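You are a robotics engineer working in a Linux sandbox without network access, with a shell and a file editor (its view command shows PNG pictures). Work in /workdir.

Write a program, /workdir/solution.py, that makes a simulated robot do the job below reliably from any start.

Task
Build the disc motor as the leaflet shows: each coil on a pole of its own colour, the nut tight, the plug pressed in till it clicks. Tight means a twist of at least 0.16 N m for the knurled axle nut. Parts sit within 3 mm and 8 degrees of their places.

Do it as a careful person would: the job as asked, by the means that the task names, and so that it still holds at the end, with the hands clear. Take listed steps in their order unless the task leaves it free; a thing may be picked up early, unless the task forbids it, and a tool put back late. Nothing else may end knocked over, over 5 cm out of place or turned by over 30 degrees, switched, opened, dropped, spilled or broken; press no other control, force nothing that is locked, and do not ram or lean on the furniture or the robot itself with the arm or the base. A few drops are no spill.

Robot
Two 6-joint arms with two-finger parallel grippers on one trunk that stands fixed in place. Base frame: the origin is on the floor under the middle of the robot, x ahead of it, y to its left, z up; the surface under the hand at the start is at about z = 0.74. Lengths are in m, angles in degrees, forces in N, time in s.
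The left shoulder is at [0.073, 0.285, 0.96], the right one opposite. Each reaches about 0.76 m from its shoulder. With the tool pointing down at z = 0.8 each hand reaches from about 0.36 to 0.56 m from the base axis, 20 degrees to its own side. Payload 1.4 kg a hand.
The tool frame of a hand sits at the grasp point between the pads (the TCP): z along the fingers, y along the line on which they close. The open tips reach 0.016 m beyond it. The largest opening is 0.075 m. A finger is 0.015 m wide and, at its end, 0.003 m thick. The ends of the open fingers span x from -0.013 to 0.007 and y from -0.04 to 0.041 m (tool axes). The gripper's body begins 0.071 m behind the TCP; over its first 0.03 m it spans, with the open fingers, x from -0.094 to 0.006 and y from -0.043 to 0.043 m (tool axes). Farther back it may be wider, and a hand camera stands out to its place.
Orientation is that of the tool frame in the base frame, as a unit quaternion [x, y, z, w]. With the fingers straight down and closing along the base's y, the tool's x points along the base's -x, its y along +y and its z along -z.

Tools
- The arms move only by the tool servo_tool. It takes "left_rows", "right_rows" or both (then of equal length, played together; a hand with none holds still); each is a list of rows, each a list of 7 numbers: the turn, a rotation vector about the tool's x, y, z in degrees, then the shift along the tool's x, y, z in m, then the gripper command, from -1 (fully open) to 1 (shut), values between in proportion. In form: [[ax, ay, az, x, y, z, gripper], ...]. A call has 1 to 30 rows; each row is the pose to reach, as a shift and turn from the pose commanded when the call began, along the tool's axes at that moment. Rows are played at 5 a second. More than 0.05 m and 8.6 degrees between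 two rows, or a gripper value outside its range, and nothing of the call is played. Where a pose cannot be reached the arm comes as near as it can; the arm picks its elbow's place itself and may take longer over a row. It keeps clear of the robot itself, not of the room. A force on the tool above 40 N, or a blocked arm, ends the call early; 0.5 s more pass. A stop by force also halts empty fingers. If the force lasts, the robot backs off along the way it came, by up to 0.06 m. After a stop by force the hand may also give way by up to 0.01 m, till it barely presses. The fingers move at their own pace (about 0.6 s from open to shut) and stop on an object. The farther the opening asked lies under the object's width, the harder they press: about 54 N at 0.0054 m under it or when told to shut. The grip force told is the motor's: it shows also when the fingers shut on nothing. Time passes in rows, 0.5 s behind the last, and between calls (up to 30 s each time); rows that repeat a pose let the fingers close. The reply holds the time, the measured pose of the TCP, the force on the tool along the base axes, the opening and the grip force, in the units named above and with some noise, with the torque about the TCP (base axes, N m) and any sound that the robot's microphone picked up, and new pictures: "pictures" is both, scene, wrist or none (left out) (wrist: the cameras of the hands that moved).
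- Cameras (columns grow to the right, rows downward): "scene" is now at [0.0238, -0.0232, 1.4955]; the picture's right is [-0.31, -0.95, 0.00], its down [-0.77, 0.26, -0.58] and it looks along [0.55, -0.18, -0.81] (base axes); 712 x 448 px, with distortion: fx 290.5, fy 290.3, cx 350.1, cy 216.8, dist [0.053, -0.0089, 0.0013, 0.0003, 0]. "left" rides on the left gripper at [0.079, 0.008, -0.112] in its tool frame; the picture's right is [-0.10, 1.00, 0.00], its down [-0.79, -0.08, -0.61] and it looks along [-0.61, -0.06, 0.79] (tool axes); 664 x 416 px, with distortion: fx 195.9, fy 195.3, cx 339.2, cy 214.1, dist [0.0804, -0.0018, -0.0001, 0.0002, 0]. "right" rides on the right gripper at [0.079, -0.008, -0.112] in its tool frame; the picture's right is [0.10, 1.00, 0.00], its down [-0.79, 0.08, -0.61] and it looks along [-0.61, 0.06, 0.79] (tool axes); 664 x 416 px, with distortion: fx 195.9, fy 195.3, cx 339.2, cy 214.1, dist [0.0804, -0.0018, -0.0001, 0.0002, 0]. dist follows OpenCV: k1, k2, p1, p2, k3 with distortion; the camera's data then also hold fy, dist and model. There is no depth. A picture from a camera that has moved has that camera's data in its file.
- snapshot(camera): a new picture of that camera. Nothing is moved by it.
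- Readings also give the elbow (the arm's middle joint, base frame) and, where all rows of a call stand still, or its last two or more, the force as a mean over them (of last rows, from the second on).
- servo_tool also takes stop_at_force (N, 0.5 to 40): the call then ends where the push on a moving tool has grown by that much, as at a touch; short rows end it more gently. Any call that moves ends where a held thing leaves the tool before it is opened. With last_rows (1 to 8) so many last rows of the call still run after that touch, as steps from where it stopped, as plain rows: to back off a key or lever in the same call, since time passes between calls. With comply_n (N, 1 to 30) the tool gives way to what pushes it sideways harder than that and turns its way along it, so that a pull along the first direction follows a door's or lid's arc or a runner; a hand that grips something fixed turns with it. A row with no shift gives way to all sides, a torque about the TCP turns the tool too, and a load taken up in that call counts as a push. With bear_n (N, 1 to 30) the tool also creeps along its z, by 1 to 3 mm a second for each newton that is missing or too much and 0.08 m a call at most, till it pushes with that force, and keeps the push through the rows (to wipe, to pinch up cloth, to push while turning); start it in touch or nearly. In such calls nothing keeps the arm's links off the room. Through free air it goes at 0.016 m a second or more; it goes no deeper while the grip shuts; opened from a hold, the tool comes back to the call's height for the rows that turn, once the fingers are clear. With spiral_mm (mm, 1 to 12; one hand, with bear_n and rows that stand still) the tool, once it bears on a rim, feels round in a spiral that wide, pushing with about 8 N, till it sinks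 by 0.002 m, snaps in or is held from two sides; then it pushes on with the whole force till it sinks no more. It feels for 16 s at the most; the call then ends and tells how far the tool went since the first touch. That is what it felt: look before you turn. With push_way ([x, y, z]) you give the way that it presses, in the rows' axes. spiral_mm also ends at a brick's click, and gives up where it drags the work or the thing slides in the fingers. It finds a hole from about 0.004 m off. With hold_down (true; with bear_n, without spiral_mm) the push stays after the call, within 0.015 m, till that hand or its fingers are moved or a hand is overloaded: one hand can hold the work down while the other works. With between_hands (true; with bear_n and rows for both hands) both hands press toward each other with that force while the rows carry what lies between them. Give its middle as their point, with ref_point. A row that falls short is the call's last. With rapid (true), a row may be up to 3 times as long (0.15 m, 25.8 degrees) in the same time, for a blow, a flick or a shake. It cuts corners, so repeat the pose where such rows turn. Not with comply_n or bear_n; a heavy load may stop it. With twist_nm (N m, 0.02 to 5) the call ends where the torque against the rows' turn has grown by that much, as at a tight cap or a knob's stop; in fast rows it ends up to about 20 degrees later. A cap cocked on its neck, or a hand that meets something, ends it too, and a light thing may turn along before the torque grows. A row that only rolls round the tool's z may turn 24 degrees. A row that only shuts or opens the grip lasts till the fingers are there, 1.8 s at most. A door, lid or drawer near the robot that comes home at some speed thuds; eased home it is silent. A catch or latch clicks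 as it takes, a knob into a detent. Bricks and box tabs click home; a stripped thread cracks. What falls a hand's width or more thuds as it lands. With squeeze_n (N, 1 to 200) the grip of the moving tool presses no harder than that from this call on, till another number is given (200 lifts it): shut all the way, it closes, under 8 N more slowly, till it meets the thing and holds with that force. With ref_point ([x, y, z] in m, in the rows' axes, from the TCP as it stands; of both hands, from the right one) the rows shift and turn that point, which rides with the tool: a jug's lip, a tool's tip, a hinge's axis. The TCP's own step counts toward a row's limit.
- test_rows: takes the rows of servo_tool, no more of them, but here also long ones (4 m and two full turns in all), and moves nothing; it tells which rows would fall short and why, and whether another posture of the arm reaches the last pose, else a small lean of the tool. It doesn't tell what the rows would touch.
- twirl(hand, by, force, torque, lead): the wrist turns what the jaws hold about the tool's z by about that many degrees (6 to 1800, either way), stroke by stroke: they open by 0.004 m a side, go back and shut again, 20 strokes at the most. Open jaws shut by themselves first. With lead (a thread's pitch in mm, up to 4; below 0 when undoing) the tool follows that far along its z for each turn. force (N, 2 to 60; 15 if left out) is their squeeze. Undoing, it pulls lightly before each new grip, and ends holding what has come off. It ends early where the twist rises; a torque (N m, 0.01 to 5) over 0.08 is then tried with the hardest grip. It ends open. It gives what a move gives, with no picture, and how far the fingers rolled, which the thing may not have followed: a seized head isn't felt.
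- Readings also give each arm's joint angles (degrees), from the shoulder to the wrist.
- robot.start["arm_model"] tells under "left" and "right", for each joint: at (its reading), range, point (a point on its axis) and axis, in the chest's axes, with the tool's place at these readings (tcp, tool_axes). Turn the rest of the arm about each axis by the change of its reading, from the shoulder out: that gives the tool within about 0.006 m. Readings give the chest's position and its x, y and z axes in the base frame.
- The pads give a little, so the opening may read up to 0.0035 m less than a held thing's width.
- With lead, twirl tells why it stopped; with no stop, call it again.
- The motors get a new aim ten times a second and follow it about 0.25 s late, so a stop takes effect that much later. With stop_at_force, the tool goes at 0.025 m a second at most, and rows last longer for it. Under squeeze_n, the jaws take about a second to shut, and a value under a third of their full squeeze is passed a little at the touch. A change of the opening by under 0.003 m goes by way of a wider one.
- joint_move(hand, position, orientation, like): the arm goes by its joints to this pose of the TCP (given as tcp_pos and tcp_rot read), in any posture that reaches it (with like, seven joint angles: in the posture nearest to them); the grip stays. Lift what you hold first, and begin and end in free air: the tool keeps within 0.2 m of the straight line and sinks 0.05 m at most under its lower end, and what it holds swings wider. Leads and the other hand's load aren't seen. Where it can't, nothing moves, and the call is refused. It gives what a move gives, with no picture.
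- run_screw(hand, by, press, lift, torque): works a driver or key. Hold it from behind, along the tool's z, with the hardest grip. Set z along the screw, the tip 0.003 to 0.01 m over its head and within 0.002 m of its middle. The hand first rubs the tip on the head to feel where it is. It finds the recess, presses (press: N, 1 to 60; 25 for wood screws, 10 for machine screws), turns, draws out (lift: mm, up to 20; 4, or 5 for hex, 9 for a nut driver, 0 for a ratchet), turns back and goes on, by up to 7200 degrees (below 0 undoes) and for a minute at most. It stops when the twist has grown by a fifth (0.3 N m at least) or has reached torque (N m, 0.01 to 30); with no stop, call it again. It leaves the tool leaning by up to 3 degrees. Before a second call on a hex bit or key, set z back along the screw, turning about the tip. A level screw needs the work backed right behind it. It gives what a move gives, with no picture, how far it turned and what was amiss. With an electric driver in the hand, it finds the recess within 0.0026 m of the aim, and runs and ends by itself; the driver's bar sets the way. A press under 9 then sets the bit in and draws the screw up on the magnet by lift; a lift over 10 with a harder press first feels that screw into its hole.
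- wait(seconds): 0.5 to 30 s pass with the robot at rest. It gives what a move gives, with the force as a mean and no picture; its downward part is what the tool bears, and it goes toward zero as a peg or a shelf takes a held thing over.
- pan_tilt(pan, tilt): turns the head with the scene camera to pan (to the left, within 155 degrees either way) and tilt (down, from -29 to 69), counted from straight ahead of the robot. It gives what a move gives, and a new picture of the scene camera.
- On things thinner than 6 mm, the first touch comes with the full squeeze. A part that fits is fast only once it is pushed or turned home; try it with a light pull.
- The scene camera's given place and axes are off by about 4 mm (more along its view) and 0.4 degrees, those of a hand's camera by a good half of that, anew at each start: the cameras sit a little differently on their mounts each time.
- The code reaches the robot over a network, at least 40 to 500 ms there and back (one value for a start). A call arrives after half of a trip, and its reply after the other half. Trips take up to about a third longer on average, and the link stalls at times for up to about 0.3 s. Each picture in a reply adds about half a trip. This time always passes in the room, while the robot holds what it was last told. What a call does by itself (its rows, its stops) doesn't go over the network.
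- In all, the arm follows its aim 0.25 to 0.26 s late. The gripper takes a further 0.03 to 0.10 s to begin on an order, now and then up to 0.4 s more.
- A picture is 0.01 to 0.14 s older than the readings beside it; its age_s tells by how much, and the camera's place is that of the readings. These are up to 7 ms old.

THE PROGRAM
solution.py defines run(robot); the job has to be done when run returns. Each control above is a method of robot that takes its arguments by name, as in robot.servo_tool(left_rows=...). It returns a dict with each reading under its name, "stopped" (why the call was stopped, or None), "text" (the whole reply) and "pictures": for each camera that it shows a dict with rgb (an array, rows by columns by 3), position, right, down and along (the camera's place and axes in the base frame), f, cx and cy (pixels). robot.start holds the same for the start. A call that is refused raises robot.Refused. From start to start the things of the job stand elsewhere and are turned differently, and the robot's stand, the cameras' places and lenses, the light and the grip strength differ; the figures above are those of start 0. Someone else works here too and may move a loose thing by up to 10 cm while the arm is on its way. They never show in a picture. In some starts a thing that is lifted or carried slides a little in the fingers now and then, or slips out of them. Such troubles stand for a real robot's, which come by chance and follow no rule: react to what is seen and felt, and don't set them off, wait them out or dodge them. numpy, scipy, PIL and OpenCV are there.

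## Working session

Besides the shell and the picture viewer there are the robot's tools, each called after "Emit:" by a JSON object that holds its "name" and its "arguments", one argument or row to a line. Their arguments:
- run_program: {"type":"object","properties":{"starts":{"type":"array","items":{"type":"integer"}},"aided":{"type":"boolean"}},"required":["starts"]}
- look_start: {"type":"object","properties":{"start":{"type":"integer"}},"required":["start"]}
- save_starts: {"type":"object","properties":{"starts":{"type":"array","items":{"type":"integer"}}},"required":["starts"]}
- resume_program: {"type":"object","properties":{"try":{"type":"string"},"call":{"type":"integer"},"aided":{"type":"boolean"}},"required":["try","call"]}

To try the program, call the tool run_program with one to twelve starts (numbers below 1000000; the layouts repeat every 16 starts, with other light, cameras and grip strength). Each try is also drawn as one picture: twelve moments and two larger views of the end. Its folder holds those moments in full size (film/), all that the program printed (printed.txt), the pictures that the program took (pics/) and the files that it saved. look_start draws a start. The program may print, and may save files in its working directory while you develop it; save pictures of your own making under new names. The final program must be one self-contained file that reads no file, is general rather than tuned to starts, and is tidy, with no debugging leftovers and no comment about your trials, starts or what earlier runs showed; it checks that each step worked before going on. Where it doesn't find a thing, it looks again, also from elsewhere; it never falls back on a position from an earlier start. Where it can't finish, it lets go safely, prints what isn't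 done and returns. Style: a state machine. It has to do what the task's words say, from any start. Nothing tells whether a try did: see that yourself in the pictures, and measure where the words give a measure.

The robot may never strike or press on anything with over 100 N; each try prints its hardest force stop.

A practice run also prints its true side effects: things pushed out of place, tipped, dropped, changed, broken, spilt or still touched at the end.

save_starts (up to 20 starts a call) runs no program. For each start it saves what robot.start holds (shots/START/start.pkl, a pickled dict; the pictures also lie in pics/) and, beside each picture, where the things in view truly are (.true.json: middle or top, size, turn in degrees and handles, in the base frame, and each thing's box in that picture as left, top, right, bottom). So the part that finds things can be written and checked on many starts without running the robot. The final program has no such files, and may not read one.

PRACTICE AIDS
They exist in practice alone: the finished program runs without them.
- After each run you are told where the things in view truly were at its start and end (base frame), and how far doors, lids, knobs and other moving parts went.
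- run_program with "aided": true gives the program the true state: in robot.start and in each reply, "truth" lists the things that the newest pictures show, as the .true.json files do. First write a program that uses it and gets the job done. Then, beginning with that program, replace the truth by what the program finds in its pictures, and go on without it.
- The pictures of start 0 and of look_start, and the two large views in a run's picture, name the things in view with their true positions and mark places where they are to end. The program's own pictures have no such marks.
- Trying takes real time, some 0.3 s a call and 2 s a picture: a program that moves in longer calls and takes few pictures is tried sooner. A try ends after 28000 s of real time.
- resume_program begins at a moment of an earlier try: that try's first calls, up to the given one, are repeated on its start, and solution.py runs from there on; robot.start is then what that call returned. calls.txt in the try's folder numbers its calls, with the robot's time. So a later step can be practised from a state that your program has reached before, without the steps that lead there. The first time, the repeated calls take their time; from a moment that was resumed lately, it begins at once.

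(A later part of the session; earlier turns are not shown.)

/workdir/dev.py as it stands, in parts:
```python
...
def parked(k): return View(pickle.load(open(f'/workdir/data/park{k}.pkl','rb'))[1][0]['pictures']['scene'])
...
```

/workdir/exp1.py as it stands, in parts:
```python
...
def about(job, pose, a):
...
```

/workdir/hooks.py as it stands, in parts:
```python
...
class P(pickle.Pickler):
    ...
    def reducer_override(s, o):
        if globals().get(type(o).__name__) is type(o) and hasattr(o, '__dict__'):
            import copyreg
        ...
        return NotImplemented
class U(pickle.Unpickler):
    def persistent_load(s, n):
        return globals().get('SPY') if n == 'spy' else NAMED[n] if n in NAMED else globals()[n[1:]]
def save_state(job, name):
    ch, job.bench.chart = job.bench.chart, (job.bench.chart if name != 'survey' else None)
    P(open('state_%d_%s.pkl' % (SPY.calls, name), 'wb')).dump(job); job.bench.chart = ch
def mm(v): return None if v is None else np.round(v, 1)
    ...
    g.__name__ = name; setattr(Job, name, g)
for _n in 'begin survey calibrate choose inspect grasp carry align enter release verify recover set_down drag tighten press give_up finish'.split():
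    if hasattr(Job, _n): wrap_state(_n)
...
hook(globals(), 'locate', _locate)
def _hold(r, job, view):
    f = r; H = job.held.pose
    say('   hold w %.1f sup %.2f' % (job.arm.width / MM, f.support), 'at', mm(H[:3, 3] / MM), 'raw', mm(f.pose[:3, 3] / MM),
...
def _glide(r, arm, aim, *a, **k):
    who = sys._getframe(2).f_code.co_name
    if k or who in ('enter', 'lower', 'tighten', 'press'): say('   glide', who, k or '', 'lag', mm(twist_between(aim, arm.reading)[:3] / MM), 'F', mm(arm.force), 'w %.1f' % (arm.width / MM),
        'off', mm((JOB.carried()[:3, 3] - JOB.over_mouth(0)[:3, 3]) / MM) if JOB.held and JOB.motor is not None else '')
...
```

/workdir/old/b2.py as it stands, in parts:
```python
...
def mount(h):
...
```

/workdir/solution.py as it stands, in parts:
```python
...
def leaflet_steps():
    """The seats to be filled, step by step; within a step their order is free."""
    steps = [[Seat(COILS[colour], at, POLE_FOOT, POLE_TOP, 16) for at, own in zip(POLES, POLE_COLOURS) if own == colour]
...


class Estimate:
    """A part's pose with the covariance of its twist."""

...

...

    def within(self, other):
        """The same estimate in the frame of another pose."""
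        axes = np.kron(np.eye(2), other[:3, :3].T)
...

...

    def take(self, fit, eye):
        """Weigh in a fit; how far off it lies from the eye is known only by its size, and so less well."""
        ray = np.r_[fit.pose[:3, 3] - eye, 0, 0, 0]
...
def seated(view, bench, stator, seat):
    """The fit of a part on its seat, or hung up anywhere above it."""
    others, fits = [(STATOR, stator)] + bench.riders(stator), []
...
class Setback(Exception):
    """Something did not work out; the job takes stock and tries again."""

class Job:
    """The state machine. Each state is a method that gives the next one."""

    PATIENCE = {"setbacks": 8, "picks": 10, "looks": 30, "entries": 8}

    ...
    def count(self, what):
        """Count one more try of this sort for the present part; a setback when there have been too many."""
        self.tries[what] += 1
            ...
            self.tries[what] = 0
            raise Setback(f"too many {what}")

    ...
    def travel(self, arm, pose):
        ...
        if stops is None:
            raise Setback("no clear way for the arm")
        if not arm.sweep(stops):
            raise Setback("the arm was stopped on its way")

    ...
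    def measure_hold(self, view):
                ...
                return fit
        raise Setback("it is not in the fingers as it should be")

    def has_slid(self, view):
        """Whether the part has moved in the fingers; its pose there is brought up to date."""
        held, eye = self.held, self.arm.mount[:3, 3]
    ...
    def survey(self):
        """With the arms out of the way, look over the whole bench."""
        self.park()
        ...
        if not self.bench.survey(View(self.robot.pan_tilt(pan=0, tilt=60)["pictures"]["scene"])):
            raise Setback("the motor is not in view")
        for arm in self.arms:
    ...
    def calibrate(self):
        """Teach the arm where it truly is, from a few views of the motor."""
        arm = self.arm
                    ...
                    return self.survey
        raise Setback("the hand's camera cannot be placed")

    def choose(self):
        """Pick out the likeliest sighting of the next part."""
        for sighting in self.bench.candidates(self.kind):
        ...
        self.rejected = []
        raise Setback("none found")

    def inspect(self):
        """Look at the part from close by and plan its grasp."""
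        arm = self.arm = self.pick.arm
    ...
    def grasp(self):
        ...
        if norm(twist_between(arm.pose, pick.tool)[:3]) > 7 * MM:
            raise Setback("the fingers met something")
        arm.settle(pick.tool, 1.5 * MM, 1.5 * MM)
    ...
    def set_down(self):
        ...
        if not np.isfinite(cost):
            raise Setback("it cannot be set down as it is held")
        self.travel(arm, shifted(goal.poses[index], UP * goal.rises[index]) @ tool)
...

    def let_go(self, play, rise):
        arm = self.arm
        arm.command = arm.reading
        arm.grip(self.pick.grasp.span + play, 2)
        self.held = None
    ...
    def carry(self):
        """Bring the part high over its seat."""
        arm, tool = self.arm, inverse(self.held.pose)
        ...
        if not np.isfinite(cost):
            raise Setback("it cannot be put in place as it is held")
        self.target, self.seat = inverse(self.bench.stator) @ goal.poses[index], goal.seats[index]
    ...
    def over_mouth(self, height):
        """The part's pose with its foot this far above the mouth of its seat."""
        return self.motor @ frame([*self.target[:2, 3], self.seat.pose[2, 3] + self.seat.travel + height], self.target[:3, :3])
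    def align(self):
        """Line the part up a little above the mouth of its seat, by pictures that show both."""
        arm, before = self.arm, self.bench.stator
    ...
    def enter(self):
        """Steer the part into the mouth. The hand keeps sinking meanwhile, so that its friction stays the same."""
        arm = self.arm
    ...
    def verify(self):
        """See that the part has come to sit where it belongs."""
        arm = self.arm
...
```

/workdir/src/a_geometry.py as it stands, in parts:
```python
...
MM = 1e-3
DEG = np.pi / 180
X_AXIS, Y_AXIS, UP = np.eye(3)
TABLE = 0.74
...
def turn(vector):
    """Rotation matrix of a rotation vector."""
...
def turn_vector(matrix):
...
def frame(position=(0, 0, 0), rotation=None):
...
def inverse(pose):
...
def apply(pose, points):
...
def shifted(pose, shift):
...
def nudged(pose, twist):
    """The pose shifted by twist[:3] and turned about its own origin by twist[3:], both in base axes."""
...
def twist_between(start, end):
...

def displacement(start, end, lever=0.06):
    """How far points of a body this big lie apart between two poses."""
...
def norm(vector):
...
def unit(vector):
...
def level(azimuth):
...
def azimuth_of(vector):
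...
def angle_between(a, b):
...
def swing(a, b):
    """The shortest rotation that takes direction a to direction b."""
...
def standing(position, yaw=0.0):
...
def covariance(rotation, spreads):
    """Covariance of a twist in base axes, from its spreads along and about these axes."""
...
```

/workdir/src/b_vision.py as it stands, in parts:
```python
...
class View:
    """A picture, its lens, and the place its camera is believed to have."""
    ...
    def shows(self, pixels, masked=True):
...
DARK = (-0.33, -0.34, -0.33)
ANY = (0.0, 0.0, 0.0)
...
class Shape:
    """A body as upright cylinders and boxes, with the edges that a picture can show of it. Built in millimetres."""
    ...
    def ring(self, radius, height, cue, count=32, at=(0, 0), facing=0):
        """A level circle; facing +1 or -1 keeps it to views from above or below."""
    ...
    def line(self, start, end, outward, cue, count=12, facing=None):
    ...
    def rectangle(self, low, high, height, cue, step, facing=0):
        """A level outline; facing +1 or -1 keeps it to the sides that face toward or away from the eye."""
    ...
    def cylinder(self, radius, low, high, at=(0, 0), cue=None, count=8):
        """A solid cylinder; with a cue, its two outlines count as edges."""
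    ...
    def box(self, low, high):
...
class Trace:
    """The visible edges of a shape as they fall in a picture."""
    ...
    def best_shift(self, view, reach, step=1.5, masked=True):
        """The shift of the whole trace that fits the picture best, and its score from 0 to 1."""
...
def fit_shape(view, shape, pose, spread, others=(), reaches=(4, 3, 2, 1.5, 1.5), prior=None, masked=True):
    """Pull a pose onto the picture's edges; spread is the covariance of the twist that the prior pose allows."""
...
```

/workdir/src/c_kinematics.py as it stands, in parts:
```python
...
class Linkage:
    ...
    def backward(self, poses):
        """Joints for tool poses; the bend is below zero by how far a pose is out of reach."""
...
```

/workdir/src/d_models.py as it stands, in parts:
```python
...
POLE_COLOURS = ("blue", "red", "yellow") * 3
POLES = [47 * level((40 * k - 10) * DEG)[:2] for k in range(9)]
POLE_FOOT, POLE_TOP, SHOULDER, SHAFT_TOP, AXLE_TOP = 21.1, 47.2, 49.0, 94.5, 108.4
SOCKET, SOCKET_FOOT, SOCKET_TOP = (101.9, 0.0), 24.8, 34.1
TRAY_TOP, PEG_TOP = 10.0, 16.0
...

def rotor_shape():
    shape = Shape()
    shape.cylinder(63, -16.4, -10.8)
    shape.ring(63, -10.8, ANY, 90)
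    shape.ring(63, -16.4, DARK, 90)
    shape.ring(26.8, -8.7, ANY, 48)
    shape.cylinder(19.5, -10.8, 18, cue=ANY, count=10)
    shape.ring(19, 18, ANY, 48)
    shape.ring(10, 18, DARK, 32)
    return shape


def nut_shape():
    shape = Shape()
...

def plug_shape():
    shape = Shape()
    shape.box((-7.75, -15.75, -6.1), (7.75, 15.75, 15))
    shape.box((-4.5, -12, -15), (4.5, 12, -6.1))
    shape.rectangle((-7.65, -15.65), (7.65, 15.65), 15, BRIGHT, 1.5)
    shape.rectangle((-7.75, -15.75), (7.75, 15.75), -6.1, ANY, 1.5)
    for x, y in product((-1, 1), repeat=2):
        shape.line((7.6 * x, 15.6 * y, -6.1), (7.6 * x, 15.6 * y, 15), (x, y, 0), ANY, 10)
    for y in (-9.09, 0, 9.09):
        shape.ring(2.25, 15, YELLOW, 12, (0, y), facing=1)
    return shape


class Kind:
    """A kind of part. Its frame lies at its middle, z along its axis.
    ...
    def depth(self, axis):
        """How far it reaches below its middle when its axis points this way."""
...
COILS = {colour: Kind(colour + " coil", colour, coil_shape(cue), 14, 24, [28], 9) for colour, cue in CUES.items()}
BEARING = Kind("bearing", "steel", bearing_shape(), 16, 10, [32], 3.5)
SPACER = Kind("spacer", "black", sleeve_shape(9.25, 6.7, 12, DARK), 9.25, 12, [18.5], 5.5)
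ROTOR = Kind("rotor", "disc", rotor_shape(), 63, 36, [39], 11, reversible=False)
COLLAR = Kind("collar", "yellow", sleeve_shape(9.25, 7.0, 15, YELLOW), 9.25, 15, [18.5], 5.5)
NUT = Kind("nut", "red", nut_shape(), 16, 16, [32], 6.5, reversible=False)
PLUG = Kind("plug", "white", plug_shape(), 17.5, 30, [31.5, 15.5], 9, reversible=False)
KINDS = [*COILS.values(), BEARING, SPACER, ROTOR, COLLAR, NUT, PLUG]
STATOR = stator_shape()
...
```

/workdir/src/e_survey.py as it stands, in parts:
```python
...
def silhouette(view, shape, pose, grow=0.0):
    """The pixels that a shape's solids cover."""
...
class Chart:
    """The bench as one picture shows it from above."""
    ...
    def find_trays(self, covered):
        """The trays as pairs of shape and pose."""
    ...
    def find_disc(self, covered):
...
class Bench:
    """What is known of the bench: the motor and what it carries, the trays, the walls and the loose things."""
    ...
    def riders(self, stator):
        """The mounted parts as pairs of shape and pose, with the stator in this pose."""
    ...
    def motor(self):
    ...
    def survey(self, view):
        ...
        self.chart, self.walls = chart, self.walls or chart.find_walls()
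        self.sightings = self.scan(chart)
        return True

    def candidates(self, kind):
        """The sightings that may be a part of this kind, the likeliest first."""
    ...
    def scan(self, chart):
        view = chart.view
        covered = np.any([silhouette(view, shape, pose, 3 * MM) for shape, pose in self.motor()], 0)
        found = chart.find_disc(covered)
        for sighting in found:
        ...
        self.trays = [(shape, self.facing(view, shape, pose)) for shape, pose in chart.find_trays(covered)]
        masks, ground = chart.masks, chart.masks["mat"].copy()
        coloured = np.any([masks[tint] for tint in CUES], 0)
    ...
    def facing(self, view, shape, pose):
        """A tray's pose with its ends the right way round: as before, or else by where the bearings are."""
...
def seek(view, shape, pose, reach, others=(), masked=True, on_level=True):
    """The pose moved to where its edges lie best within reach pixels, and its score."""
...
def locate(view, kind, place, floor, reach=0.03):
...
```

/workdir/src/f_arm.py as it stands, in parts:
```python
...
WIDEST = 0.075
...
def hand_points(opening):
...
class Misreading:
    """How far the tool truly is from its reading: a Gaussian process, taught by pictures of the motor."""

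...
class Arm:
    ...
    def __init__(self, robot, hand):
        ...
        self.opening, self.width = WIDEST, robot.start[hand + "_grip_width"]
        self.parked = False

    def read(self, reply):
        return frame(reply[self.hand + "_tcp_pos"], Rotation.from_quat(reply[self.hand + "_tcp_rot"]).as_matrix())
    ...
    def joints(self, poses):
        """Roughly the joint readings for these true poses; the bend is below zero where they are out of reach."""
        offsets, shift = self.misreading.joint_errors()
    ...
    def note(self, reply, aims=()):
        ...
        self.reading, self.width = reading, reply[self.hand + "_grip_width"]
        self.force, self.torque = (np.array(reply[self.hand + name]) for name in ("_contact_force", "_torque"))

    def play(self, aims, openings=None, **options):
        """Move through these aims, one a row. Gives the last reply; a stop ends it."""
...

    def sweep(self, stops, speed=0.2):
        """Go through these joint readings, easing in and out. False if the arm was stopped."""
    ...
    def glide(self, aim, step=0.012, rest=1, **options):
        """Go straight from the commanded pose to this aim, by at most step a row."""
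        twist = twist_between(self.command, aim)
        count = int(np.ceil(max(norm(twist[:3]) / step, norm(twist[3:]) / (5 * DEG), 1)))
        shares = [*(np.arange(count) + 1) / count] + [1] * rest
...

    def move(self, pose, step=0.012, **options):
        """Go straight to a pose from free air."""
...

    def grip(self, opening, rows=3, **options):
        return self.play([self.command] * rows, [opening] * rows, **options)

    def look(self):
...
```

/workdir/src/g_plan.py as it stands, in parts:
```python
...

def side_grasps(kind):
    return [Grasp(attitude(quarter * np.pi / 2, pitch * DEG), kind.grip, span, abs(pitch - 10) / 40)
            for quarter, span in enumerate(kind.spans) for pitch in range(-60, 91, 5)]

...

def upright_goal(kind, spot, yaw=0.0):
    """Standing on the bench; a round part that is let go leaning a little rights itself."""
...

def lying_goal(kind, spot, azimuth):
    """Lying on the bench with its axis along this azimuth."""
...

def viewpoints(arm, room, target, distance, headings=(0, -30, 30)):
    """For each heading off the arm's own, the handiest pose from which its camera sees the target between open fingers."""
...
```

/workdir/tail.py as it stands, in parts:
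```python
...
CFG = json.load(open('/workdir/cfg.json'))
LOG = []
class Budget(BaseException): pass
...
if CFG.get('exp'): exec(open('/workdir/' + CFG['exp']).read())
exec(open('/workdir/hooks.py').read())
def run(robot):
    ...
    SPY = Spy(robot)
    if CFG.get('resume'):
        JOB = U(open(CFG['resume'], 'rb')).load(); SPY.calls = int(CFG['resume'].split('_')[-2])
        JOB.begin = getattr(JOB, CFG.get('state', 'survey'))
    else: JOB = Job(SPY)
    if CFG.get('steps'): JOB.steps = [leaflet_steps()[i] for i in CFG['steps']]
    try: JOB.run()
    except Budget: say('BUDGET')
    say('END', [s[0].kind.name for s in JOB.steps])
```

```bash
cd /workdir && python - <<'E'
import re
def sub(f,a,b):
    s=open(f).read(); assert s.count(a)==1,(f,a,s.count(a)); open(f,'w').write(s.replace(a,b))
def between(f,a,b,new):
    s=open(f).read(); i=s.index(a); j=s.index(b,i) if b else len(s); open(f,'w').write(s[:i]+new+s[j:])
open('ed.py','w').write('''def sub(f,a,b):
    f='/workdir/'+f; s=open(f).read(); assert s.count(a)==1,(f,a,s.count(a)); open(f,'w').write(s.replace(a,b))
def between(f,a,b,new):
    f='/workdir/'+f; s=open(f).read(); i=s.index(a); j=s.index(b,i) if b else len(s); open(f,'w').write(s[:i]+new+s[j:])
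''')
D='src/d_models.py'
between(D,'def rotor_shape','def nut_shape','''def rotor_shape():
    shape = Shape()
    shape.cylinder(62.2, -18, -13)
    shape.ring(62.5, -13, ANY, 90)
    shape.ring(62.3, -18, ANY, 90)
    shape.ring(29, -12, ANY, 48)
    shape.cylinder(21.9, -12, 17.4, cue=ANY, count=10)
    shape.ring(22.3, 17.4, ANY, 48)
    shape.ring(12, 17.4, DARK, 32)
    return shape


''')
between(D,'def plug_shape','class Kind','''def plug_shape():
    shape = Shape()
    for half, low, high, count in (((7.9, 15.7), -6.2, 13.9, 10), ((4, 12), -14.8, -6.2, 6)):
        shape.box((*np.negative(half), low), (*half, high))
        shape.rectangle(np.negative(half), half, low, ANY, 2)
        for corner in product((-1, 1), repeat=2):
            shape.line((*np.multiply(corner, half), low), (*np.multiply(corner, half), high), (*corner, 0), ANY, count)
    shape.rectangle((-7.6, -15.45), (7.6, 15.45), 13.9, ANY, 2)
    for y in (-8.9, 0, 8.9):
        shape.ring(1.7, 15.1, DARK, 12, (0, y), facing=1)
    return shape


''')
sub(D,'63, 36, [39], 11','63, 36, [44], 11')
sub(D,'[31.5, 15.5], 9','[32, 16], 8')
sub(D,'SOCKET, SOCKET_FOOT, SOCKET_TOP = (101.9, 0.0), 24.8, 34.1','SOCKET, SOCKET_FOOT, SOCKET_FLOOR, SOCKET_TOP = (101.9, 0.0), 24.8, 26.8, 34.1')

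E_='src/e_survey.py'
sub(E_,'''        self.sightings = self.scan(chart)
        return True
''','''        covered = self.cover(view, chart.find_disc(self.cover(view)))
        self.trays = [(shape, self.facing(view, shape, pose)) for shape, pose in chart.find_trays(covered)]
        self.sightings = self.scan(chart)
        return True

    def glance(self, view):
        """Add the loose things that only this further view shows."""
        self.sightings += [new for new in self.scan(Chart(view))
                           if all(new.tint != old.tint or norm(new.position - old.position) > 0.02 for old in self.sightings)]

    def cover(self, view, discs=()):
        """The pixels of the motor and of these discs."""
        return np.any([silhouette(view, shape, pose, 3 * MM) for shape, pose in self.motor()]
                      + [silhouette(view, ROTOR.shape, frame(each.position), 8 * MM) for each in discs], 0)
''')
between(E_,"        covered = np.any([silhouette(view, shape, pose, 3 * MM) for shape, pose in self.motor()], 0)\n        found","        masks, ground =",'''        found = chart.find_disc(self.cover(view))
        covered = self.cover(view, found)
''')

F='src/f_arm.py'
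sub(F,"        self.parked = False\n\n    def read","        self.force = self.torque = np.zeros(3)\n        self.heard, self.parked = \"\", False\n\n    def read")
sub(F,'''for name in ("_contact_force", "_torque"))
''','''for name in ("_contact_force", "_torque"))
        self.heard += str(reply.get("heard", ""))
''')
sub(F,'''    def grip(self, opening''','''    def circle(self, radius):
        """Go once round the commanded pose, on the level."""
        middle = self.command
        self.play([shifted(middle, level(angle) * radius) for angle in np.arange(9) * np.pi / 4] + [middle] * 2)

    @property
    def trail(self):
        """How far the tool's reading lies from its command."""
        return self.reading[:3, 3] - self.command[:3, 3]

    def grip(self, opening''')

G='src/g_plan.py'
between(G,'def upright_goal','def lying_goal','''def upright_goal(kind, spot, yaw=0.0, anyhow=False):
    """Standing on the bench; a round part that is let go leaning a little rights itself."""
    leans = range(-90, 91, 10) if anyhow else range(-20, 21, 10) if kind.round and kind is not ROTOR else [0]
    rows = []
    for spin, lean in product(spins(kind), leans):
        rotation = turn(UP * yaw) @ spin[:3, :3] @ turn(Y_AXIS * lean * DEG)
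        rows.append((frame(spot + UP * kind.depth(rotation[:, 2]), rotation), abs(lean) / 6, 0.04))
    return Goal(*zip(*rows))


''')
sub(G,'def viewpoints(','''def stroke(arm, room, nut, tools, longest):
    """The tool's poses along the best clockwise turn of a nut, with one of these poses of the tool in its frame."""
    best, offsets = (0.0, []), np.arange(longest / 2, -longest / 2 - 1, -8) * DEG
    for tool in tools:
        outward = azimuth_of(nut[:3, 3] - arm.linkage.base) - azimuth_of(tool[:3, 2] - tool[:3, 0])
        poses = np.array([standing(nut[:3, 3], outward + offset) @ tool for offset in offsets])
        cost = effort(arm, room, poses, NUT.spans[0] + PICK_PLAY, UP * 0.03)
        easy = np.flatnonzero(cost < max(3.5, cost.min() + 1.5))
        for run in np.split(easy, np.flatnonzero(np.diff(easy) > 1) + 1) if len(easy) else ():
            best = max(best, (len(run) * tool[2, 2] ** 2 ** 0 * -1 if False else len(run) * abs(tool[2, 2]) ** 0.5, poses[run]), key=lambda each: each[0])
    return best[1]


def viewpoints(''')
sub(G,"(len(run) * tool[2, 2] ** 2 ** 0 * -1 if False else len(run) * abs(tool[2, 2]) ** 0.5, poses[run])","(len(run) * np.sqrt(abs(tool[2, 2])), poses[run])")
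E
cat > src/h_job.py <<'E'


# ---------------------------------------------------------------- the job

THREAD_PITCH = 1.5 * MM
TIGHT = 0.35  # the twist at which a stroke stops; well over the 0.16 N m asked for, as the joints' friction blurs it
FIRM = 28  # the hardest push on the plug


def leaflet_steps():
    """The seats to be filled, step by step; within a step their order is free."""
    steps = [[Seat(COILS[colour], at, POLE_FOOT, POLE_TOP, 16) for at, own in zip(POLES, POLE_COLOURS) if own == colour]
             for colour in ("red", "yellow", "blue")]
    stack = ((BEARING, 0, 24), (SPACER, 10, 20), (BEARING, 22, 12), (ROTOR, 0, 0), (COLLAR, 32, 12), (NUT, 47, 0))
    steps += [[Seat(kind, (0, 0), SHOULDER + above, AXLE_TOP, slides)] for kind, above, slides in stack]
    return steps + [[Seat(PLUG, SOCKET, SOCKET_FLOOR, SOCKET_TOP)]]


class Estimate:
    """A part's pose with the covariance of its twist."""

    LOOSE = np.square([4 * MM] * 3 + [5 * DEG] * 3)

    def __init__(self, pose, doubt):
        self.pose, self.doubt = pose, doubt

    def within(self, other):
        """The same estimate in the frame of another pose."""
        axes = np.kron(np.eye(2), other[:3, :3].T)
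        return Estimate(inverse(other) @ self.pose, axes @ self.doubt @ axes.T)

    def measure(self, view, shape, reach, masked=True):
        """The fit close to the estimate, unless the picture speaks clearly for one farther off."""
        close = fit_shape(view, shape, self.pose, [2 * MM] * 3 + [1 * DEG] * 3, reaches=(3, 2, 1.5, 1.5), masked=masked)
        start, _ = seek(view, shape, self.pose, reach, masked=masked, on_level=False)
        start = shifted(self.pose, start[:3, 3] - self.pose[:3, 3])
        free = fit_shape(view, shape, start, np.diag(self.LOOSE), masked=masked)
        return free if free.support > close.support + 0.05 else close

    def take(self, fit, eye):
        """Weigh in a fit; how far off it lies from the eye is known only by its size, and so less well."""
        ray = np.r_[fit.pose[:3, 3] - eye, 0, 0, 0]
        noise = np.linalg.inv(fit.information + np.diag(1 / self.LOOSE)) + np.outer(ray, ray) * 0.007 ** 2
        gain = self.doubt @ np.linalg.inv(self.doubt + noise + covariance(np.eye(3), [0.1 * MM] * 3 + [1.5 * DEG] * 3))
        self.pose = nudged(self.pose, gain @ (twist_between(self.pose, fit.pose) - 0.004 * ray))
        self.doubt = self.doubt - gain @ self.doubt


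def seated(view, bench, stator, seat):
    """The fit of a part on its seat, or hung up anywhere above it."""
    others, fits = [(STATOR, stator)] + bench.riders(stator), []
    for rise in np.arange(0, seat.travel + 2 * MM, 3 * MM):
        pose = stator @ shifted(seat.pose, UP * rise)
        trace = Trace(view, seat.kind.shape, pose, others)
        fits.append((trace.best_shift(view, 1.5, 0.75)[1] if len(trace) > 8 else 0.0, pose))
    fits = [fit_shape(view, seat.kind.shape, pose, [0.5 * MM, 0.5 * MM, 3 * MM, 1.5 * DEG, 1.5 * DEG, 2 * DEG], others, (3, 2, 1.5))
            for _, pose in fits[:1] + sorted(fits[1:], key=lambda each: -each[0])[:2]]
    return max(fits, key=lambda fit: fit.support + 0.08 * (fit is fits[0]))


class Setback(Exception):
    """Something did not work out; the job takes stock and tries again."""


class Job:
    """The state machine. Each state is a method that gives the next one."""

    PATIENCE = {"picks": 10, "looks": 40, "entries": 5, "strokes": 60}
    SETBACKS = 8

    def __init__(self, robot):
        self.robot, self.bench = robot, Bench()
        self.arms = [Arm(robot, hand) for hand in ("left", "right")]
        self.steps = leaflet_steps()
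        self.tries, self.rejected, self.trusted = Counter(), [], {}
        self.arm = self.sighting = self.part = self.pick = self.held = self.seat = self.target = self.motor = None
        self.rise = 0.0

    @property
    def kind(self):
        return self.steps[0][0].kind

    def run(self):
        state = self.begin
        while state:
            try:
                state = state()
            except (Setback, self.robot.Refused) as trouble:
                print(f"{self.kind.name if self.steps else 'end'}: {trouble}")
                self.tries["setbacks"] += 1
                over = self.tries["setbacks"] - self.SETBACKS
                state = self.recover if over <= 0 else self.finish if over <= 2 else self.report

    # ------------------------------------------------------------ helpers

    def count(self, what):
        """Count one more try of this sort for the present part; a setback when there have been too many."""
        self.tries[what] += 1
        if self.tries[what] > self.PATIENCE[what]:
            self.tries[what] = 0
            raise Setback(f"too many {what}")

    def room(self):
        return Room(self.bench, self.sighting if self.held else None)

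    def travel(self, arm, pose):
        """Take an arm to a pose by a clear way, with the other one parked."""
        for other in self.arms:
            if other is not arm:
                self.park(other)
        self.drive(arm, pose)

    def park(self, arm):
        if not arm.parked:
            self.drive(arm, arm.poses(parking(arm)))
            arm.parked = True

    def drive(self, arm, pose):
        holding = self.held and arm is self.arm
        body = laden(self.pick.grasp.span, self.kind, self.held.pose) if holding else hand_points(arm.opening)
        stops = route(arm, self.room(), pose, body)
        if stops is None:
            raise Setback("no clear way for the arm")
        if not arm.sweep(stops):
            raise Setback("the arm was stopped on its way")

    def plan(self):
        self.pick = plan(self.bench, Room(self.bench, self.sighting), self.arms, self.steps[0], self.part.pose)

    def measure_hold(self, view, held):
        """The fit of the held part in the tool's frame, however it has swivelled there; a setback if it is gone."""
        arm = self.arm
        if abs(arm.width - self.pick.grasp.span) < 6 * MM:
            view = copy(view)
            view.pose = arm.mount
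            fit = held.measure(view, self.kind.shape, 12, masked=False)
            for angle in np.array([-60, -45, -30, -15, 15, 30, 45, 60]) * DEG if fit.support < 0.45 else ():
                swivelled = frame(ANCHOR, turn(Y_AXIS * angle)) @ frame(-ANCHOR) @ held.pose
                other = Estimate(swivelled, held.doubt).measure(view, self.kind.shape, 12, masked=False)
                fit = other if other.support > max(fit.support + 0.1, 0.5) else fit
            if fit.support > 0.3:
                return fit
        raise Setback("it is not in the fingers as it should be")

    def has_slid(self, view):
        """Whether the part has moved in the fingers; its pose there is brought up to date."""
        held, eye = self.held, self.arm.mount[:3, 3]
        fit = self.measure_hold(view, held)
        aside = norm(np.cross(fit.pose[:3, 3] - held.pose[:3, 3], unit(held.pose[:3, 3] - eye)))
        tilt = angle_between(fit.pose[:3, 2], held.pose[:3, 2])
        if aside < 0.8 * MM and tilt < 4 * DEG:
            return False
        down = np.r_[self.arm.pose[2, :3], 0, 0, 0]
        held.doubt = held.doubt + np.outer(down, down) * (2 * aside) ** 2 + covariance(
            np.eye(3), [1 * MM + tilt * 0.02, 0.5 * MM, 1 * MM + tilt * 0.02, 0.5 * DEG, tilt, 0.5 * DEG])
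        held.take(fit, eye)
        return True

    def carried(self):
        return self.arm.pose @ self.held.pose

    def over_mouth(self, height):
        """The part's pose with its foot this far above the mouth of its seat."""
        return self.motor @ frame([*self.target[:2, 3], self.seat.pose[2, 3] + self.seat.travel + height], self.target[:3, :3])

    def sunk(self):
        return self.over_mouth(0)[2, 3] - self.carried()[2, 3]

    def lower(self, depth, radii):
        """Let the part down in stages, this far past the mouth. Where it is held up, circle to feel for the way."""
        arm, radii = self.arm, list(radii)
        free = arm.trail
        while self.sunk() < depth - 1.5 * MM and "snap" not in arm.heard:
            pressure = (arm.trail - free)[2]
            if pressure < 3.2 * MM:
                if arm.glide(shifted(arm.command, -UP * min(depth - self.sunk(), 6.5 * MM - pressure)), 0.004)["stopped"]:
                    break
            elif radii:
                arm.command = shifted(arm.command, UP * max(pressure - 5 * MM, -0.7 * MM) / 2) if False else arm.command
                arm.circle(radii.pop(0) * MM)
                if (arm.trail - free)[2] < pressure - 1.5 * MM:
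                    arm.glide(shifted(arm.command, 0.7 * (arm.trail - free) * [1, 1, 0] - UP * 2 * MM))
                elif radii:
                    arm.glide(shifted(arm.command, -UP * 0.7 * MM), rest=0) if False else None
            else:
                break

    def let_go(self, play, rise):
        arm = self.arm
        arm.command = arm.reading
        arm.grip(self.pick.grasp.span + play, 2)
        self.held = None
        arm.move(shifted(arm.pose, way_out(arm.pose) * rise))

    def put_down(self, goal):
        """Put the held part on the bench. False if this goal is not within reach."""
        arm = self.arm
        for _ in range(3):
            tool = inverse(self.held.pose)
            cost, index = goal.best(arm, self.room(), tool, self.pick.grasp.span)
            if not np.isfinite(cost):
                return False
            self.travel(arm, shifted(goal.poses[index], UP * goal.rises[index]) @ tool)
            if self.tries["setbacks"] > self.SETBACKS / 2 or not self.has_slid(arm.look()):
                break
        arm.move(shifted(goal.poses[index], -UP * 3 * MM) @ inverse(self.held.pose), 0.006)
        self.let_go(PICK_PLAY, 0.05)
        return True

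    def unhand(self):
        """Free the working hand and lift it clear; what it still holds goes on the bench."""
        arm = self.arm
        if not arm or arm.parked:
            return
        if self.held and arm.width > 6 * MM:
            over_motor = norm((arm.pose[:3, 3] - self.bench.stator[:3, 3])[:2]) < 0.13
            arm.move(shifted(arm.pose, UP * max(TABLE + 0.165 - arm.pose[2, 3] if over_motor else 0, 0.01)), 0.006)
            for spot in free_spots(self.bench, self.room(), self.kind, [arm]):
                if self.put_down(upright_goal(self.kind, spot, azimuth_of(spot - arm.linkage.base), anyhow=True)):
                    return
        self.let_go(max(PICK_PLAY, arm.opening - self.pick.grasp.span), max(0.01, min(0.06, TABLE + 0.17 - arm.pose[2, 3])))

    def look_at_seat(self):
        """The fit of the part that should be on the present seat; its height over the seat is noted."""
        arm, seat = self.arm, self.seat
        view = arm.look()
        stator = arm.sight(view, self.bench, [(self.kind.shape, self.bench.stator @ shifted(seat.pose, UP * self.rise))])
        if stator is None:
            return None
        fit = seated(view, self.bench, stator, seat)
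        if fit.support < 0.3:
            return None
        self.motor, self.rise = stator, (inverse(stator) @ fit.pose)[2, 3] - seat.pose[2, 3]
        return fit

    # ------------------------------------------------------------ states

    def begin(self):
        for arm in self.arms:
            arm.sweep([tucked(arm.linkage.backward(arm.reading)[0]), tucked(parking(arm)[0]), parking(arm)])
            arm.parked = True
        return self.survey

    def survey(self):
        """With the arms out of the way, look over the whole bench."""
        for arm in self.arms:
            self.park(arm)
        self.sighting = None
        if not any(self.bench.survey(View(self.robot.pan_tilt(pan=pan, tilt=tilt)["pictures"]["scene"]))
                   for pan, tilt in ((0, 60), (-15, 55), (15, 55), (0, 50))):
            raise Setback("the motor is not in view")
        for arm in self.arms:
            if self.bench.moved and arm.hand in self.trusted:
                arm.misreading = self.trusted[arm.hand]
            self.trusted[arm.hand] = copy(arm.misreading)
        return self.carry if self.held else self.choose

    def calibrate(self):
        """Teach the arm where it truly is, from a few views of the motor."""
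        arm = self.arm
        self.count("looks")
        arm.opening = WIDEST
        for heading in (0, -30, 30, -15, 15):
            for pose in viewpoints(arm, self.room(), apply(self.bench.stator, UP * 0.03), 0.26, [heading]):
                self.travel(arm, pose)
                if arm.sight(arm.look(), self.bench) is None or arm.calibrated:
                    return self.survey
        raise Setback("the hand's camera cannot be placed")

    def choose(self):
        """Pick out the likeliest sighting of the next part."""
        for sighting in self.bench.candidates(self.kind):
            if all(norm(sighting.position - place) > 0.015 for place in self.rejected):
                self.sighting = sighting
                rest = self.bench.floor(sighting.position) + self.kind.height / 2 + 6 * MM * (self.kind is BEARING)
                self.part = Estimate(frame([*sighting.position[:2], rest]), np.eye(6))
                self.plan()
                if self.pick.arm:
                    return self.inspect
        self.rejected = []
        raise Setback("none found")

    def inspect(self):
        """Look at the part from close by and plan its grasp."""
        arm = self.arm = self.pick.arm
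        if not arm.calibrated:
            return self.calibrate
        self.count("looks")
        arm.opening = self.pick.grasp.span + PICK_PLAY
        self.travel(arm, self.pick.hover)
        view = arm.look()
        place = self.part.pose[:3, 3]
        floor = self.bench.floor(place) + 6 * MM * (self.kind is BEARING)
        pose, score = locate(view, self.kind, place, floor)
        if score < 0.5:
            self.rejected.append(self.sighting.position)
            return self.survey
        upright = abs(pose[2, 2]) > np.cos(6 * DEG)
        if upright:
            pose = frame([*pose[:2, 3], floor + self.kind.height / 2], swing(pose[:3, 2], UP * np.sign(pose[2, 2])) @ pose[:3, :3])
        tilt = (0.3 if upright else 5) * DEG
        self.part = Estimate(pose, covariance(np.eye(3), [0.01, 0.01, (1.5 if upright else 4) * MM, tilt, tilt, 5 * DEG]))
        self.part.take(self.part.measure(view, self.kind.shape, 5), view.eye)
        pick = self.pick
        self.plan()
        if not self.pick.arm:
            self.pick = pick
            raise Setback("out of reach")
        change = twist_between(arm.pose, self.pick.hover)
        return self.grasp if self.pick.arm is arm and norm(change[:3]) < 0.04 and norm(change[3:]) < 35 * DEG else self.inspect

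    def grasp(self):
        arm, pick = self.arm, self.pick
        self.count("picks")
        arm.opening = pick.grasp.span + PICK_PLAY
        arm.move(shifted(pick.tool, way_out(pick.tool) * 0.035))
        arm.glide(arm.aim_for(pick.tool), 0.007)
        if norm(twist_between(arm.pose, pick.tool)[:3]) > 7 * MM:
            raise Setback("the fingers met something")
        arm.settle(pick.tool, 1.5 * MM, 1.5 * MM)
        arm.grip(0, 2)
        held = Estimate(frame(self.part.pose[:3, 3], pick.part[:3, :3]), self.part.doubt).within(arm.pose)
        axis = held.pose[:3, 2]
        held.pose = frame(held.pose[:3, 3] * [1, 0, 1], swing(axis, axis * [1, 0, 1]) @ held.pose[:3, :3])
        held.doubt = held.doubt + covariance(np.eye(3), [0.6 * MM] * 3 + [0.7 * DEG] * 3)
        held.take(self.measure_hold(arm.look(), held), arm.mount[:3, 3])
        self.held = held
        arm.move(shifted(arm.pose, way_out(arm.pose) * 0.04), 0.01)
        return self.relay if pick.goal else self.carry

    def relay(self):
        """Put the part where it can be taken anew."""
        if not self.put_down(self.pick.goal):
            raise Setback("it cannot be set down as it is held")
        return self.survey

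    def carry(self):
        """Bring the part high over its seat."""
        arm, tool = self.arm, inverse(self.held.pose)
        goal = motor_goal(self.bench.stator, self.steps[0])
        cost, index = goal.best(arm, self.room(), tool, self.pick.grasp.span)
        if not np.isfinite(cost):
            raise Setback("it cannot be put in place as it is held")
        pose = goal.poses[index]
        if self.kind is NUT:
            pose = [*stroke(arm, self.room(), pose, [tool], 80) @ self.held.pose, pose][0]
        self.target, self.seat = inverse(self.bench.stator) @ pose, goal.seats[index]
        self.travel(arm, shifted(pose, UP * goal.rises[index]) @ tool)
        return self.align

    def align(self):
        """Line the part up a little above the mouth of its seat, by pictures that show both."""
        arm, before = self.arm, self.bench.stator
        self.count("looks")
        view, held = arm.look(), self.held.pose
        if self.has_slid(view) and angle_between(held[:3, 2], self.held.pose[:3, 2]) > 8 * DEG:
            arm.move(shifted(arm.pose, UP * max(TABLE + 0.15 - self.carried()[2, 3], 0)))
            return self.carry
        self.motor = arm.sight(view, self.bench, [(self.kind.shape, self.carried())])
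        if self.motor is None:
            return self.survey
        if self.bench.stator is not before:
            return self.carry
        miss = twist_between(self.carried(), self.over_mouth(10 * MM))
        if norm(miss[:2]) < 4.5 * MM and abs(miss[2]) < 6 * MM and norm(miss[3:]) < 1.5 * DEG:
            return self.enter
        arm.move(self.over_mouth(9 * MM) @ inverse(self.held.pose))
        return self.align

    def enter(self):
        """Steer the part into the mouth. The hand keeps sinking meanwhile, so that its friction stays the same."""
        arm = self.arm
        self.count("entries")
        for attempt in range(3):
            for height in (6, 3, 1):
                arm.glide(shifted(arm.command, self.over_mouth(height * MM)[:3, 3] - self.carried()[:3, 3]))
            if attempt == 2 or norm((self.over_mouth(0)[:3, 3] - self.carried()[:3, 3])[:2]) < (1.2 + 0.3 * attempt) * MM:
                break
            arm.glide(shifted(arm.command, UP * 12 * MM))
        arm.heard = ""
        self.lower(self.over_mouth(0)[2, 3] - (self.motor @ self.target)[2, 3], (2, 3.5) if self.kind in (NUT, PLUG) else (2, 3.5, 5))
        if self.kind is NUT and self.sunk() > 2.2 * MM:
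            return self.start_thread
        if self.kind is PLUG and self.sunk() > 1.5 * MM:
            return self.press
        return self.release if self.sunk() > 7 * MM else self.withdraw

    def withdraw(self):
        """Lift the part out of the mouth for another try."""
        arm = self.arm
        arm.move(shifted(arm.pose, UP * (self.sunk() + 14 * MM)), 0.006)
        return self.align

    def press(self):
        """Push the plug on until it clicks."""
        arm = self.arm
        for _ in range(8):
            if "snap" in arm.heard:
                return self.release
            if arm.force[2] > FIRM or arm.glide(shifted(arm.command, -UP * 3 * MM), 0.002)["stopped"]:
                break
        return self.release if "snap" in arm.heard else self.withdraw

    def start_thread(self):
        """Give the nut its first turn, bearing on it lightly."""
        arm, tool = self.arm, inverse(self.held.pose)
        nut = self.over_mouth(-self.sunk())
        path = stroke(arm, self.room(), shifted(nut, -UP * 3 * MM), [tool], 80)
        if len(path) < 3:
            raise Setback("the nut cannot be turned as it is held")
        arm.play([arm.aim_for(pose) for pose in [*path[1:], path[-1]]], twist_nm=TIGHT)
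        self.rise = self.carried()[2, 3] - (self.motor @ self.seat.pose)[2, 3]
        self.held = None
        return self.tighten

    def tighten(self):
        """One stroke on the nut: open, swing back, take hold and turn."""
        arm = self.arm
        self.count("strokes")
        nut = self.motor @ shifted(self.seat.pose, UP * self.rise)
        path = stroke(arm, self.room(), nut, [grasp.tool for grasp in side_grasps(NUT)[12:24]], 128)
        if len(path) < 3:
            raise Setback("the nut is out of reach")
        arm.command = arm.reading
        back = [arm.aim_for(pose) for pose in path[::-1]]
        arm.play([arm.command, *steps_between(arm.command, back[0]), *back[1:], back[-1]], opening=NUT.spans[0] + PICK_PLAY)
        if self.tries["strokes"] % 4 == 1 or self.rise < 1 * MM:
            if self.look_at_seat() is None:
                raise Setback("the nut is not on the axle")
        aims = [arm.aim_for(pose) for pose in path]
        arm.command = arm.reading
        stopped = arm.play([aims[0]] * 4 + aims[1:] + aims[-1:], opening=0, twist_nm=TIGHT)["stopped"]
        self.rise -= THREAD_PITCH * abs(twist_between(path[0], arm.pose)[5]) / (2 * np.pi)
        return self.release if stopped else self.tighten

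    def release(self):
        rise = self.sunk() + 12 * MM if self.held else 0.025
        self.rise = 0.0
        self.let_go(RELEASE_PLAY, rise)
        return self.verify

    def verify(self):
        """See that the part has come to sit where it belongs."""
        fit = self.look_at_seat()
        if fit is None or self.rise > 3 * MM:
            print("doubt", self.kind.name, self.rise)
        self.bench.mounted.append((self.kind, self.seat.pose))
        self.steps[0].remove(self.seat)
        self.steps = [step for step in self.steps if step]
        self.tries, self.rejected = Counter(), []
        return self.survey if self.steps else self.finish

    def recover(self):
        """After a setback, free the hand and take stock."""
        self.unhand()
        return self.survey

    def finish(self):
        self.unhand()
        for arm in self.arms:
            self.park(arm)
        return self.report

    def report(self):
        left = [seat.kind.name for step in self.steps for seat in step]
        print("Not done: " + ", ".join(left) if left else "The motor is built.")


def run(robot):
    Job(robot).run()
E
python - <<'E'
from ed import *
H='src/h_job.py'
between(H,"                arm.command = shifted(arm.command, UP * max(pressure","            else:\n                break\n\n    def let_go",'''                arm.circle(radii.pop(0) * MM)
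                if (arm.trail - free)[2] < pressure - 1.5 * MM:
                    arm.glide(shifted(arm.command, 0.7 * (arm.trail - free) * [1, 1, 0] - UP * 2 * MM))
''')
sub(H,"    def finish(self):\n        self.unhand()\n","    def finish(self):\n        if self.steps:\n            self.unhand()\n")
F='src/f_arm.py'
between(F,"    def play(self","    def sweep",'''    def play(self, aims, opening=None, **options):
        """Move through these aims, one a row. Gives the last reply; a stop ends it."""
        self.opening = self.opening if opening is None else opening
        self.parked = False
        grip = float(np.clip(1 - 2 * self.opening / WIDEST, -1, 1))
        for first in range(0, len(aims), 30):
            batch = aims[first:first + 30]
            rows = [[*(turn_vector(step[:3, :3]) / DEG).tolist(), *step[:3, 3].tolist(), grip]
                    for step in inverse(self.command) @ np.array(batch)]
            reply = self.robot.servo_tool(**{self.hand + "_rows": rows}, **options)
            self.note(reply, batch)
            self.command = self.reading if reply["stopped"] else batch[-1]
            if reply["stopped"]:
                break
        return reply

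''')
between(F,"        twist = twist_between(self.command, aim)\n        count","    def move",'''        return self.play(steps_between(self.command, aim, step) + [aim] * rest, **options)

''')
sub(F,"self.play([self.command] * rows, [opening] * rows, **options)","self.play([self.command] * rows, opening, **options)")
sub('src/a_geometry.py','def displacement(','''def steps_between(start, end, step=0.012):
    """Poses along the straight way from start to end, at most step and 5 degrees apart."""
    twist = twist_between(start, end)
    count = int(np.ceil(max(norm(twist[:3]) / step, norm(twist[3:]) / (5 * DEG), 1)))
    return [nudged(start, twist * (index + 1) / count) for index in range(count)]


def displacement(''')
E
grep -n "self.command = self.reading" src/*.py | head -20
```

```text
src/f_arm.py:127:        self.command = self.reading
src/f_arm.py:186:            self.command = self.reading if reply["stopped"] else batch[-1]
src/f_arm.py:193:        self.command = self.reading
src/f_arm.py:211:        self.command = self.reading
```

```bash
cd /workdir && python - <<'E'
from ed import *
H='src/h_job.py'
sub(H,"""        arm.command = arm.reading
        arm.grip(self.pick.grasp.span + play, 2)
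""","""        arm.play([arm.reading] * 3, self.pick.grasp.span + play)
""")
sub(H,"side_grasps(NUT)[12:24]]","side_grasps(NUT, range(0, 60, 5))]")
sub(H,"""        arm.command = arm.reading
        back =""","        back =")
sub(H,"""        arm.command = arm.reading
        stopped = arm.play([aims[0]] * 4 + aims[1:] + aims[-1:],""","""        stopped = arm.play([arm.command] * 2 + aims[1:] + aims[-1:],""")
G='src/g_plan.py'
sub(G,"def side_grasps(kind):","def side_grasps(kind, pitches=range(-60, 91, 5)):")
sub(G,"for pitch in range(-60, 91, 5)]","for pitch in pitches]")
sub('hooks.py',"set_down drag tighten press give_up finish","relay drag tighten press withdraw start_thread search retake finish")
sub('hooks.py',"def _hold(r, job, view):\n    f = r; H = job.held.pose","def _hold(r, job, view, held):\n    f = r; H = held.pose")
sub('hooks.py',"if k or who in ('enter', 'lower', 'tighten', 'press')","if who in ('lower', 'tighten', 'press') or who == 'enter' and CFG.get('verbose')")
open('hooks.py','a').write('''
def _circle(r, arm, radius):
    say('   circle %.1f' % (radius / MM), 'lag', mm(arm.trail / MM), 'F', mm(arm.force), 'off', mm((JOB.carried()[:3, 3] - JOB.over_mouth(0)[:3, 3]) / MM))
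hook(Arm, 'circle', _circle)
def _play(r, arm, aims, *a, **k):
    if 'twist_nm' in k: say('   turn n', len(aims), 'lag', mm(twist_between(aims[-1], arm.reading) / ([MM] * 3 + [DEG] * 3)), 'F', mm(arm.force), 'T', np.round(arm.torque * 100), 'w %.1f' % (arm.width / MM), 'rise %.1f' % (JOB.rise / MM), 'pitch %.0f' % (np.arccos(-arm.pose[2, 2]) / DEG),
        [(t['centre'][2], t['yaw']) for t in things() or [] if 'nut' in t['name'] or 'stator' in t['name']])
hook(Arm, 'play', _play)
''')
sub('tail.py',"    if CFG.get('steps'):","""    for o, fresh in [(JOB, Job(SPY))] + list(zip(JOB.arms, Job(SPY).arms)) if CFG.get('resume') else ():
        for k, v in fresh.__dict__.items(): o.__dict__.setdefault(k, v)
    if CFG.get('steps'):""")
sub('tail.py',"    say('END', [s[0].kind.name for s in JOB.steps])","    say('END', [s[0].kind.name for s in JOB.steps], 'wall %.0f cpu %.0f' % (time.time() - T0, time.process_time()))")
sub('tail.py',"LOG = []","LOG = []; T0 = time.time()")
E
cat > exp2.py <<'E'
_release = Job.release
def release(self):
    if self.kind is not NUT: return _release(self)
    arm = self.arm
    def tell(tag):
        view = arm.look()
        say('   TELL', tag, 'T', np.round(arm.torque * 100), 'F', mm(arm.force), 'head %.1f' % (azimuth_of(arm.pose[:3, 2] - arm.pose[:3, 0]) / DEG), 'lag %.1f' % (twist_between(arm.command, arm.reading)[5] / DEG), [(t['centre'], t['yaw']) for t in things() or [] if 'nut' in t['name'] or 'stator' in t['name']])
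    tell('stopped')
    if self.rise > 2 * MM: return self.tighten
    c = frame(self.motor[:3, 3]); about = lambda pose, a: c @ standing((0, 0, 0), a) @ inverse(c) @ pose
    nut = self.motor @ shifted(self.seat.pose, UP * self.rise)
    path = stroke(arm, self.room(), nut, [grasp.tool for grasp in side_grasps(NUT, range(0, 60, 5))], 128)
    k0 = len(path) // 2 - 3
    arm.play([arm.command] + steps_between(arm.command, arm.aim_for(path[k0 + 3])) + [arm.aim_for(p) for p in path[k0:k0 + 3][::-1]] + [arm.aim_for(path[k0])], 46 * MM)
    tell('open')
    arm.grip(0, 2); tell('shut')
    for k in range(1, 16):
        arm.glide(arm.aim_for(about(path[k0], -k * 3 * DEG)))
        tell('step %d' % k)
        if arm.torque[2] > CFG.get('most', 1.3): break
    return _release(self)
Job.release = release
E
./mk '{"exp":"exp2.py","steps":[8,9],"budget":230,"resume":"/workdir/runs/010_start14/state_467_survey.pkl","save":["survey","release"]}'; python t_plan.py 14 2>&1 | tail -18
```

```text
2146 solution.py
layout 14
   red coil 6 ['l 2.1 p45 0.1s', 'r 1.9 p40 0.4s', 'r 1.8 p20 0.4s']
   yellow coil 6 ['r 2.2 p45 0.2s', 'r 2.4 p40 0.2s', 'r 1.4 p30 0.3s']
   blue coil 5 ['l 2.5 p45 0.1s', 'l 2.4 p45 0.2s', 'r 1.9 p30 0.4s']
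   bearing 5 ['r 1.4 p30 0.3s', 'r 1.4 p30 0.2s']
   spacer 1 ['r 3.1 p30 0.3s']
   bearing 3 ['r 2.5 p30 0.1s', 'r 2.3 p30 0.2s']
   rotor 1 ['r 1.2 p30 0.1s']
   collar 1 ['r 2.3 p30 0.4s']
   nut 0 []
   plug 0 []
```

Emit:
{"name": "resume_program", "arguments": {
  "try": "010_start14",
  "call": 467,
  "aided": true
}}

```text
start 14: the program crashed; ended at 779 s after 0 calls; force stops 0; side effects: none; picture: runs/012_start14/film.png
truly, at the start (base frame, m): motor stator middle [0.574, -0.052, 0.794], turned 60.0 degrees; red bobbin coil middle [0.349, 0.062, 0.752], turned 72.0 degrees; yellow bobbin coil middle [0.495, 0.152, 0.762], turned 101.0 degrees; blue bobbin coil middle [0.466, 0.366, 0.752], turned 1.0 degrees; red bobbin coil middle [0.397, -0.098, 0.752], turned 176.0 degrees; yellow bobbin coil middle [0.329, 0.121, 0.752], turned 22.0 degrees; blue bobbin coil middle [0.662, 0.224, 0.752], turned 135.0 degrees; red bobbin coil middle [0.658, 0.134, 0.752], turned -38.0 degrees; yellow bobbin coil middle [0.385, 0.241, 0.752], turned 118.0 degrees; blue bobbin coil middle [0.365, 0.181, 0.752], turned 73.0 degrees; ball bearing middle [0.399, -0.23, 0.761], turned -95.0 degrees; ball bearing middle [0.462, -0.236, 0.761], turned -95.0 degrees; bearing spacer middle [0.301, -0.28, 0.746], turned 114.0 degrees; rotor disc middle [0.609, -0.296, 0.758], turned -74.0 degrees; brass collar middle [0.302, -0.076, 0.747], turned -86.0 degrees; knurled axle nut middle [0.547, -0.412, 0.748], turned -51.0 degrees
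truly, at the end (base frame, m): motor stator middle [0.574, -0.052, 0.794], turned 60.0 degrees; red bobbin coil middle [0.564, -0.022, 0.773], turned 8.0 degrees; yellow bobbin coil middle [0.533, -0.033, 0.773], turned 89.0 degrees; blue bobbin coil middle [0.518, -0.061, 0.773], turned -84.0 degrees; red bobbin coil middle [0.604, -0.093, 0.773], turned 173.0 degrees; yellow bobbin coil middle [0.61, -0.061, 0.773], turned -16.0 degrees; blue bobbin coil middle [0.593, -0.033, 0.773], turned 110.0 degrees; red bobbin coil middle [0.523, -0.092, 0.773], turned -63.0 degrees; yellow bobbin coil middle [0.548, -0.113, 0.773], turned 113.0 degrees; blue bobbin coil middle [0.58, -0.113, 0.773], turned 20.0 degrees; ball bearing middle [0.564, -0.069, 0.794], turned -84.0 degrees; ball bearing middle [0.564, -0.069, 0.816], turned -85.0 degrees; bearing spacer middle [0.564, -0.069, 0.805], turned 89.0 degrees; rotor disc middle [0.565, -0.069, 0.807], turned -55.0 degrees; brass collar middle [0.564, -0.069, 0.828], turned -113.0 degrees; leaflet middle [0.833, 0.007, 0.873], turned -91.0 degrees
Traceback (most recent call last):
  File "solution.py", line 2138, in run
    JOB = U(open(CFG['resume'], 'rb')).load(); SPY.calls = int(CFG['resume'].split('_')[-2])
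TypeError: object.__new__(Counter) is not safe, use Counter.__new__()
```

```bash
cd /workdir && python - <<'E'
from ed import *
sub('tail.py',"is type(o) and hasattr(o, '__dict__'):","is type(o) and hasattr(o, '__dict__') and not isinstance(o, dict):")
sub('tail.py',"class U(pickle.Unpickler):\n","""class U(pickle.Unpickler):
    def find_class(s, m, n):
        if n == '_reconstructor': return lambda c, b, st: c() if c is Counter else object.__new__(c)
        return super().find_class(m, n)
""")
between('tail.py',"    for o, fresh in [(JOB","    if CFG.get('steps'):","""    if CFG.get('resume'):
        for k, v in dict(rise=0.0).items(): JOB.__dict__.setdefault(k, v)
        for a in JOB.arms: a.__dict__.setdefault('heard', '')
""")
E
./mk '{"exp":"exp2.py","steps":[8,9],"budget":230,"resume":"/workdir/runs/010_start14/state_467_survey.pkl","save":["survey","release"]}'
python - <<'E'
import runpy,os
os.chdir('/tmp'); g=runpy.run_path('/workdir/solution.py')
J=g['U'](open('/workdir/runs/010_start14/state_467_survey.pkl','rb')).load(); print(J.tries,[k.name for k,_ in J.bench.mounted],J.arms[0].__dict__.keys())
E
```

```text
2146 solution.py
Traceback (most recent call last):
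  File "<stdin>", line 2, in <module>
  File "/workdir/ed.py", line 2, in sub
    f='/workdir/'+f; s=open(f).read(); assert s.count(a)==1,(f,a,s.count(a)); open(f,'w').write(s.replace(a,b))
                                              ^^^^^^^^^^^^^
AssertionError: ('/workdir/tail.py', "is type(o) and hasattr(o, '__dict__'):", 0)
Traceback (most recent call last):
  File "<stdin>", line 3, in <module>
TypeError: object.__new__(Counter) is not safe, use Counter.__new__()
```

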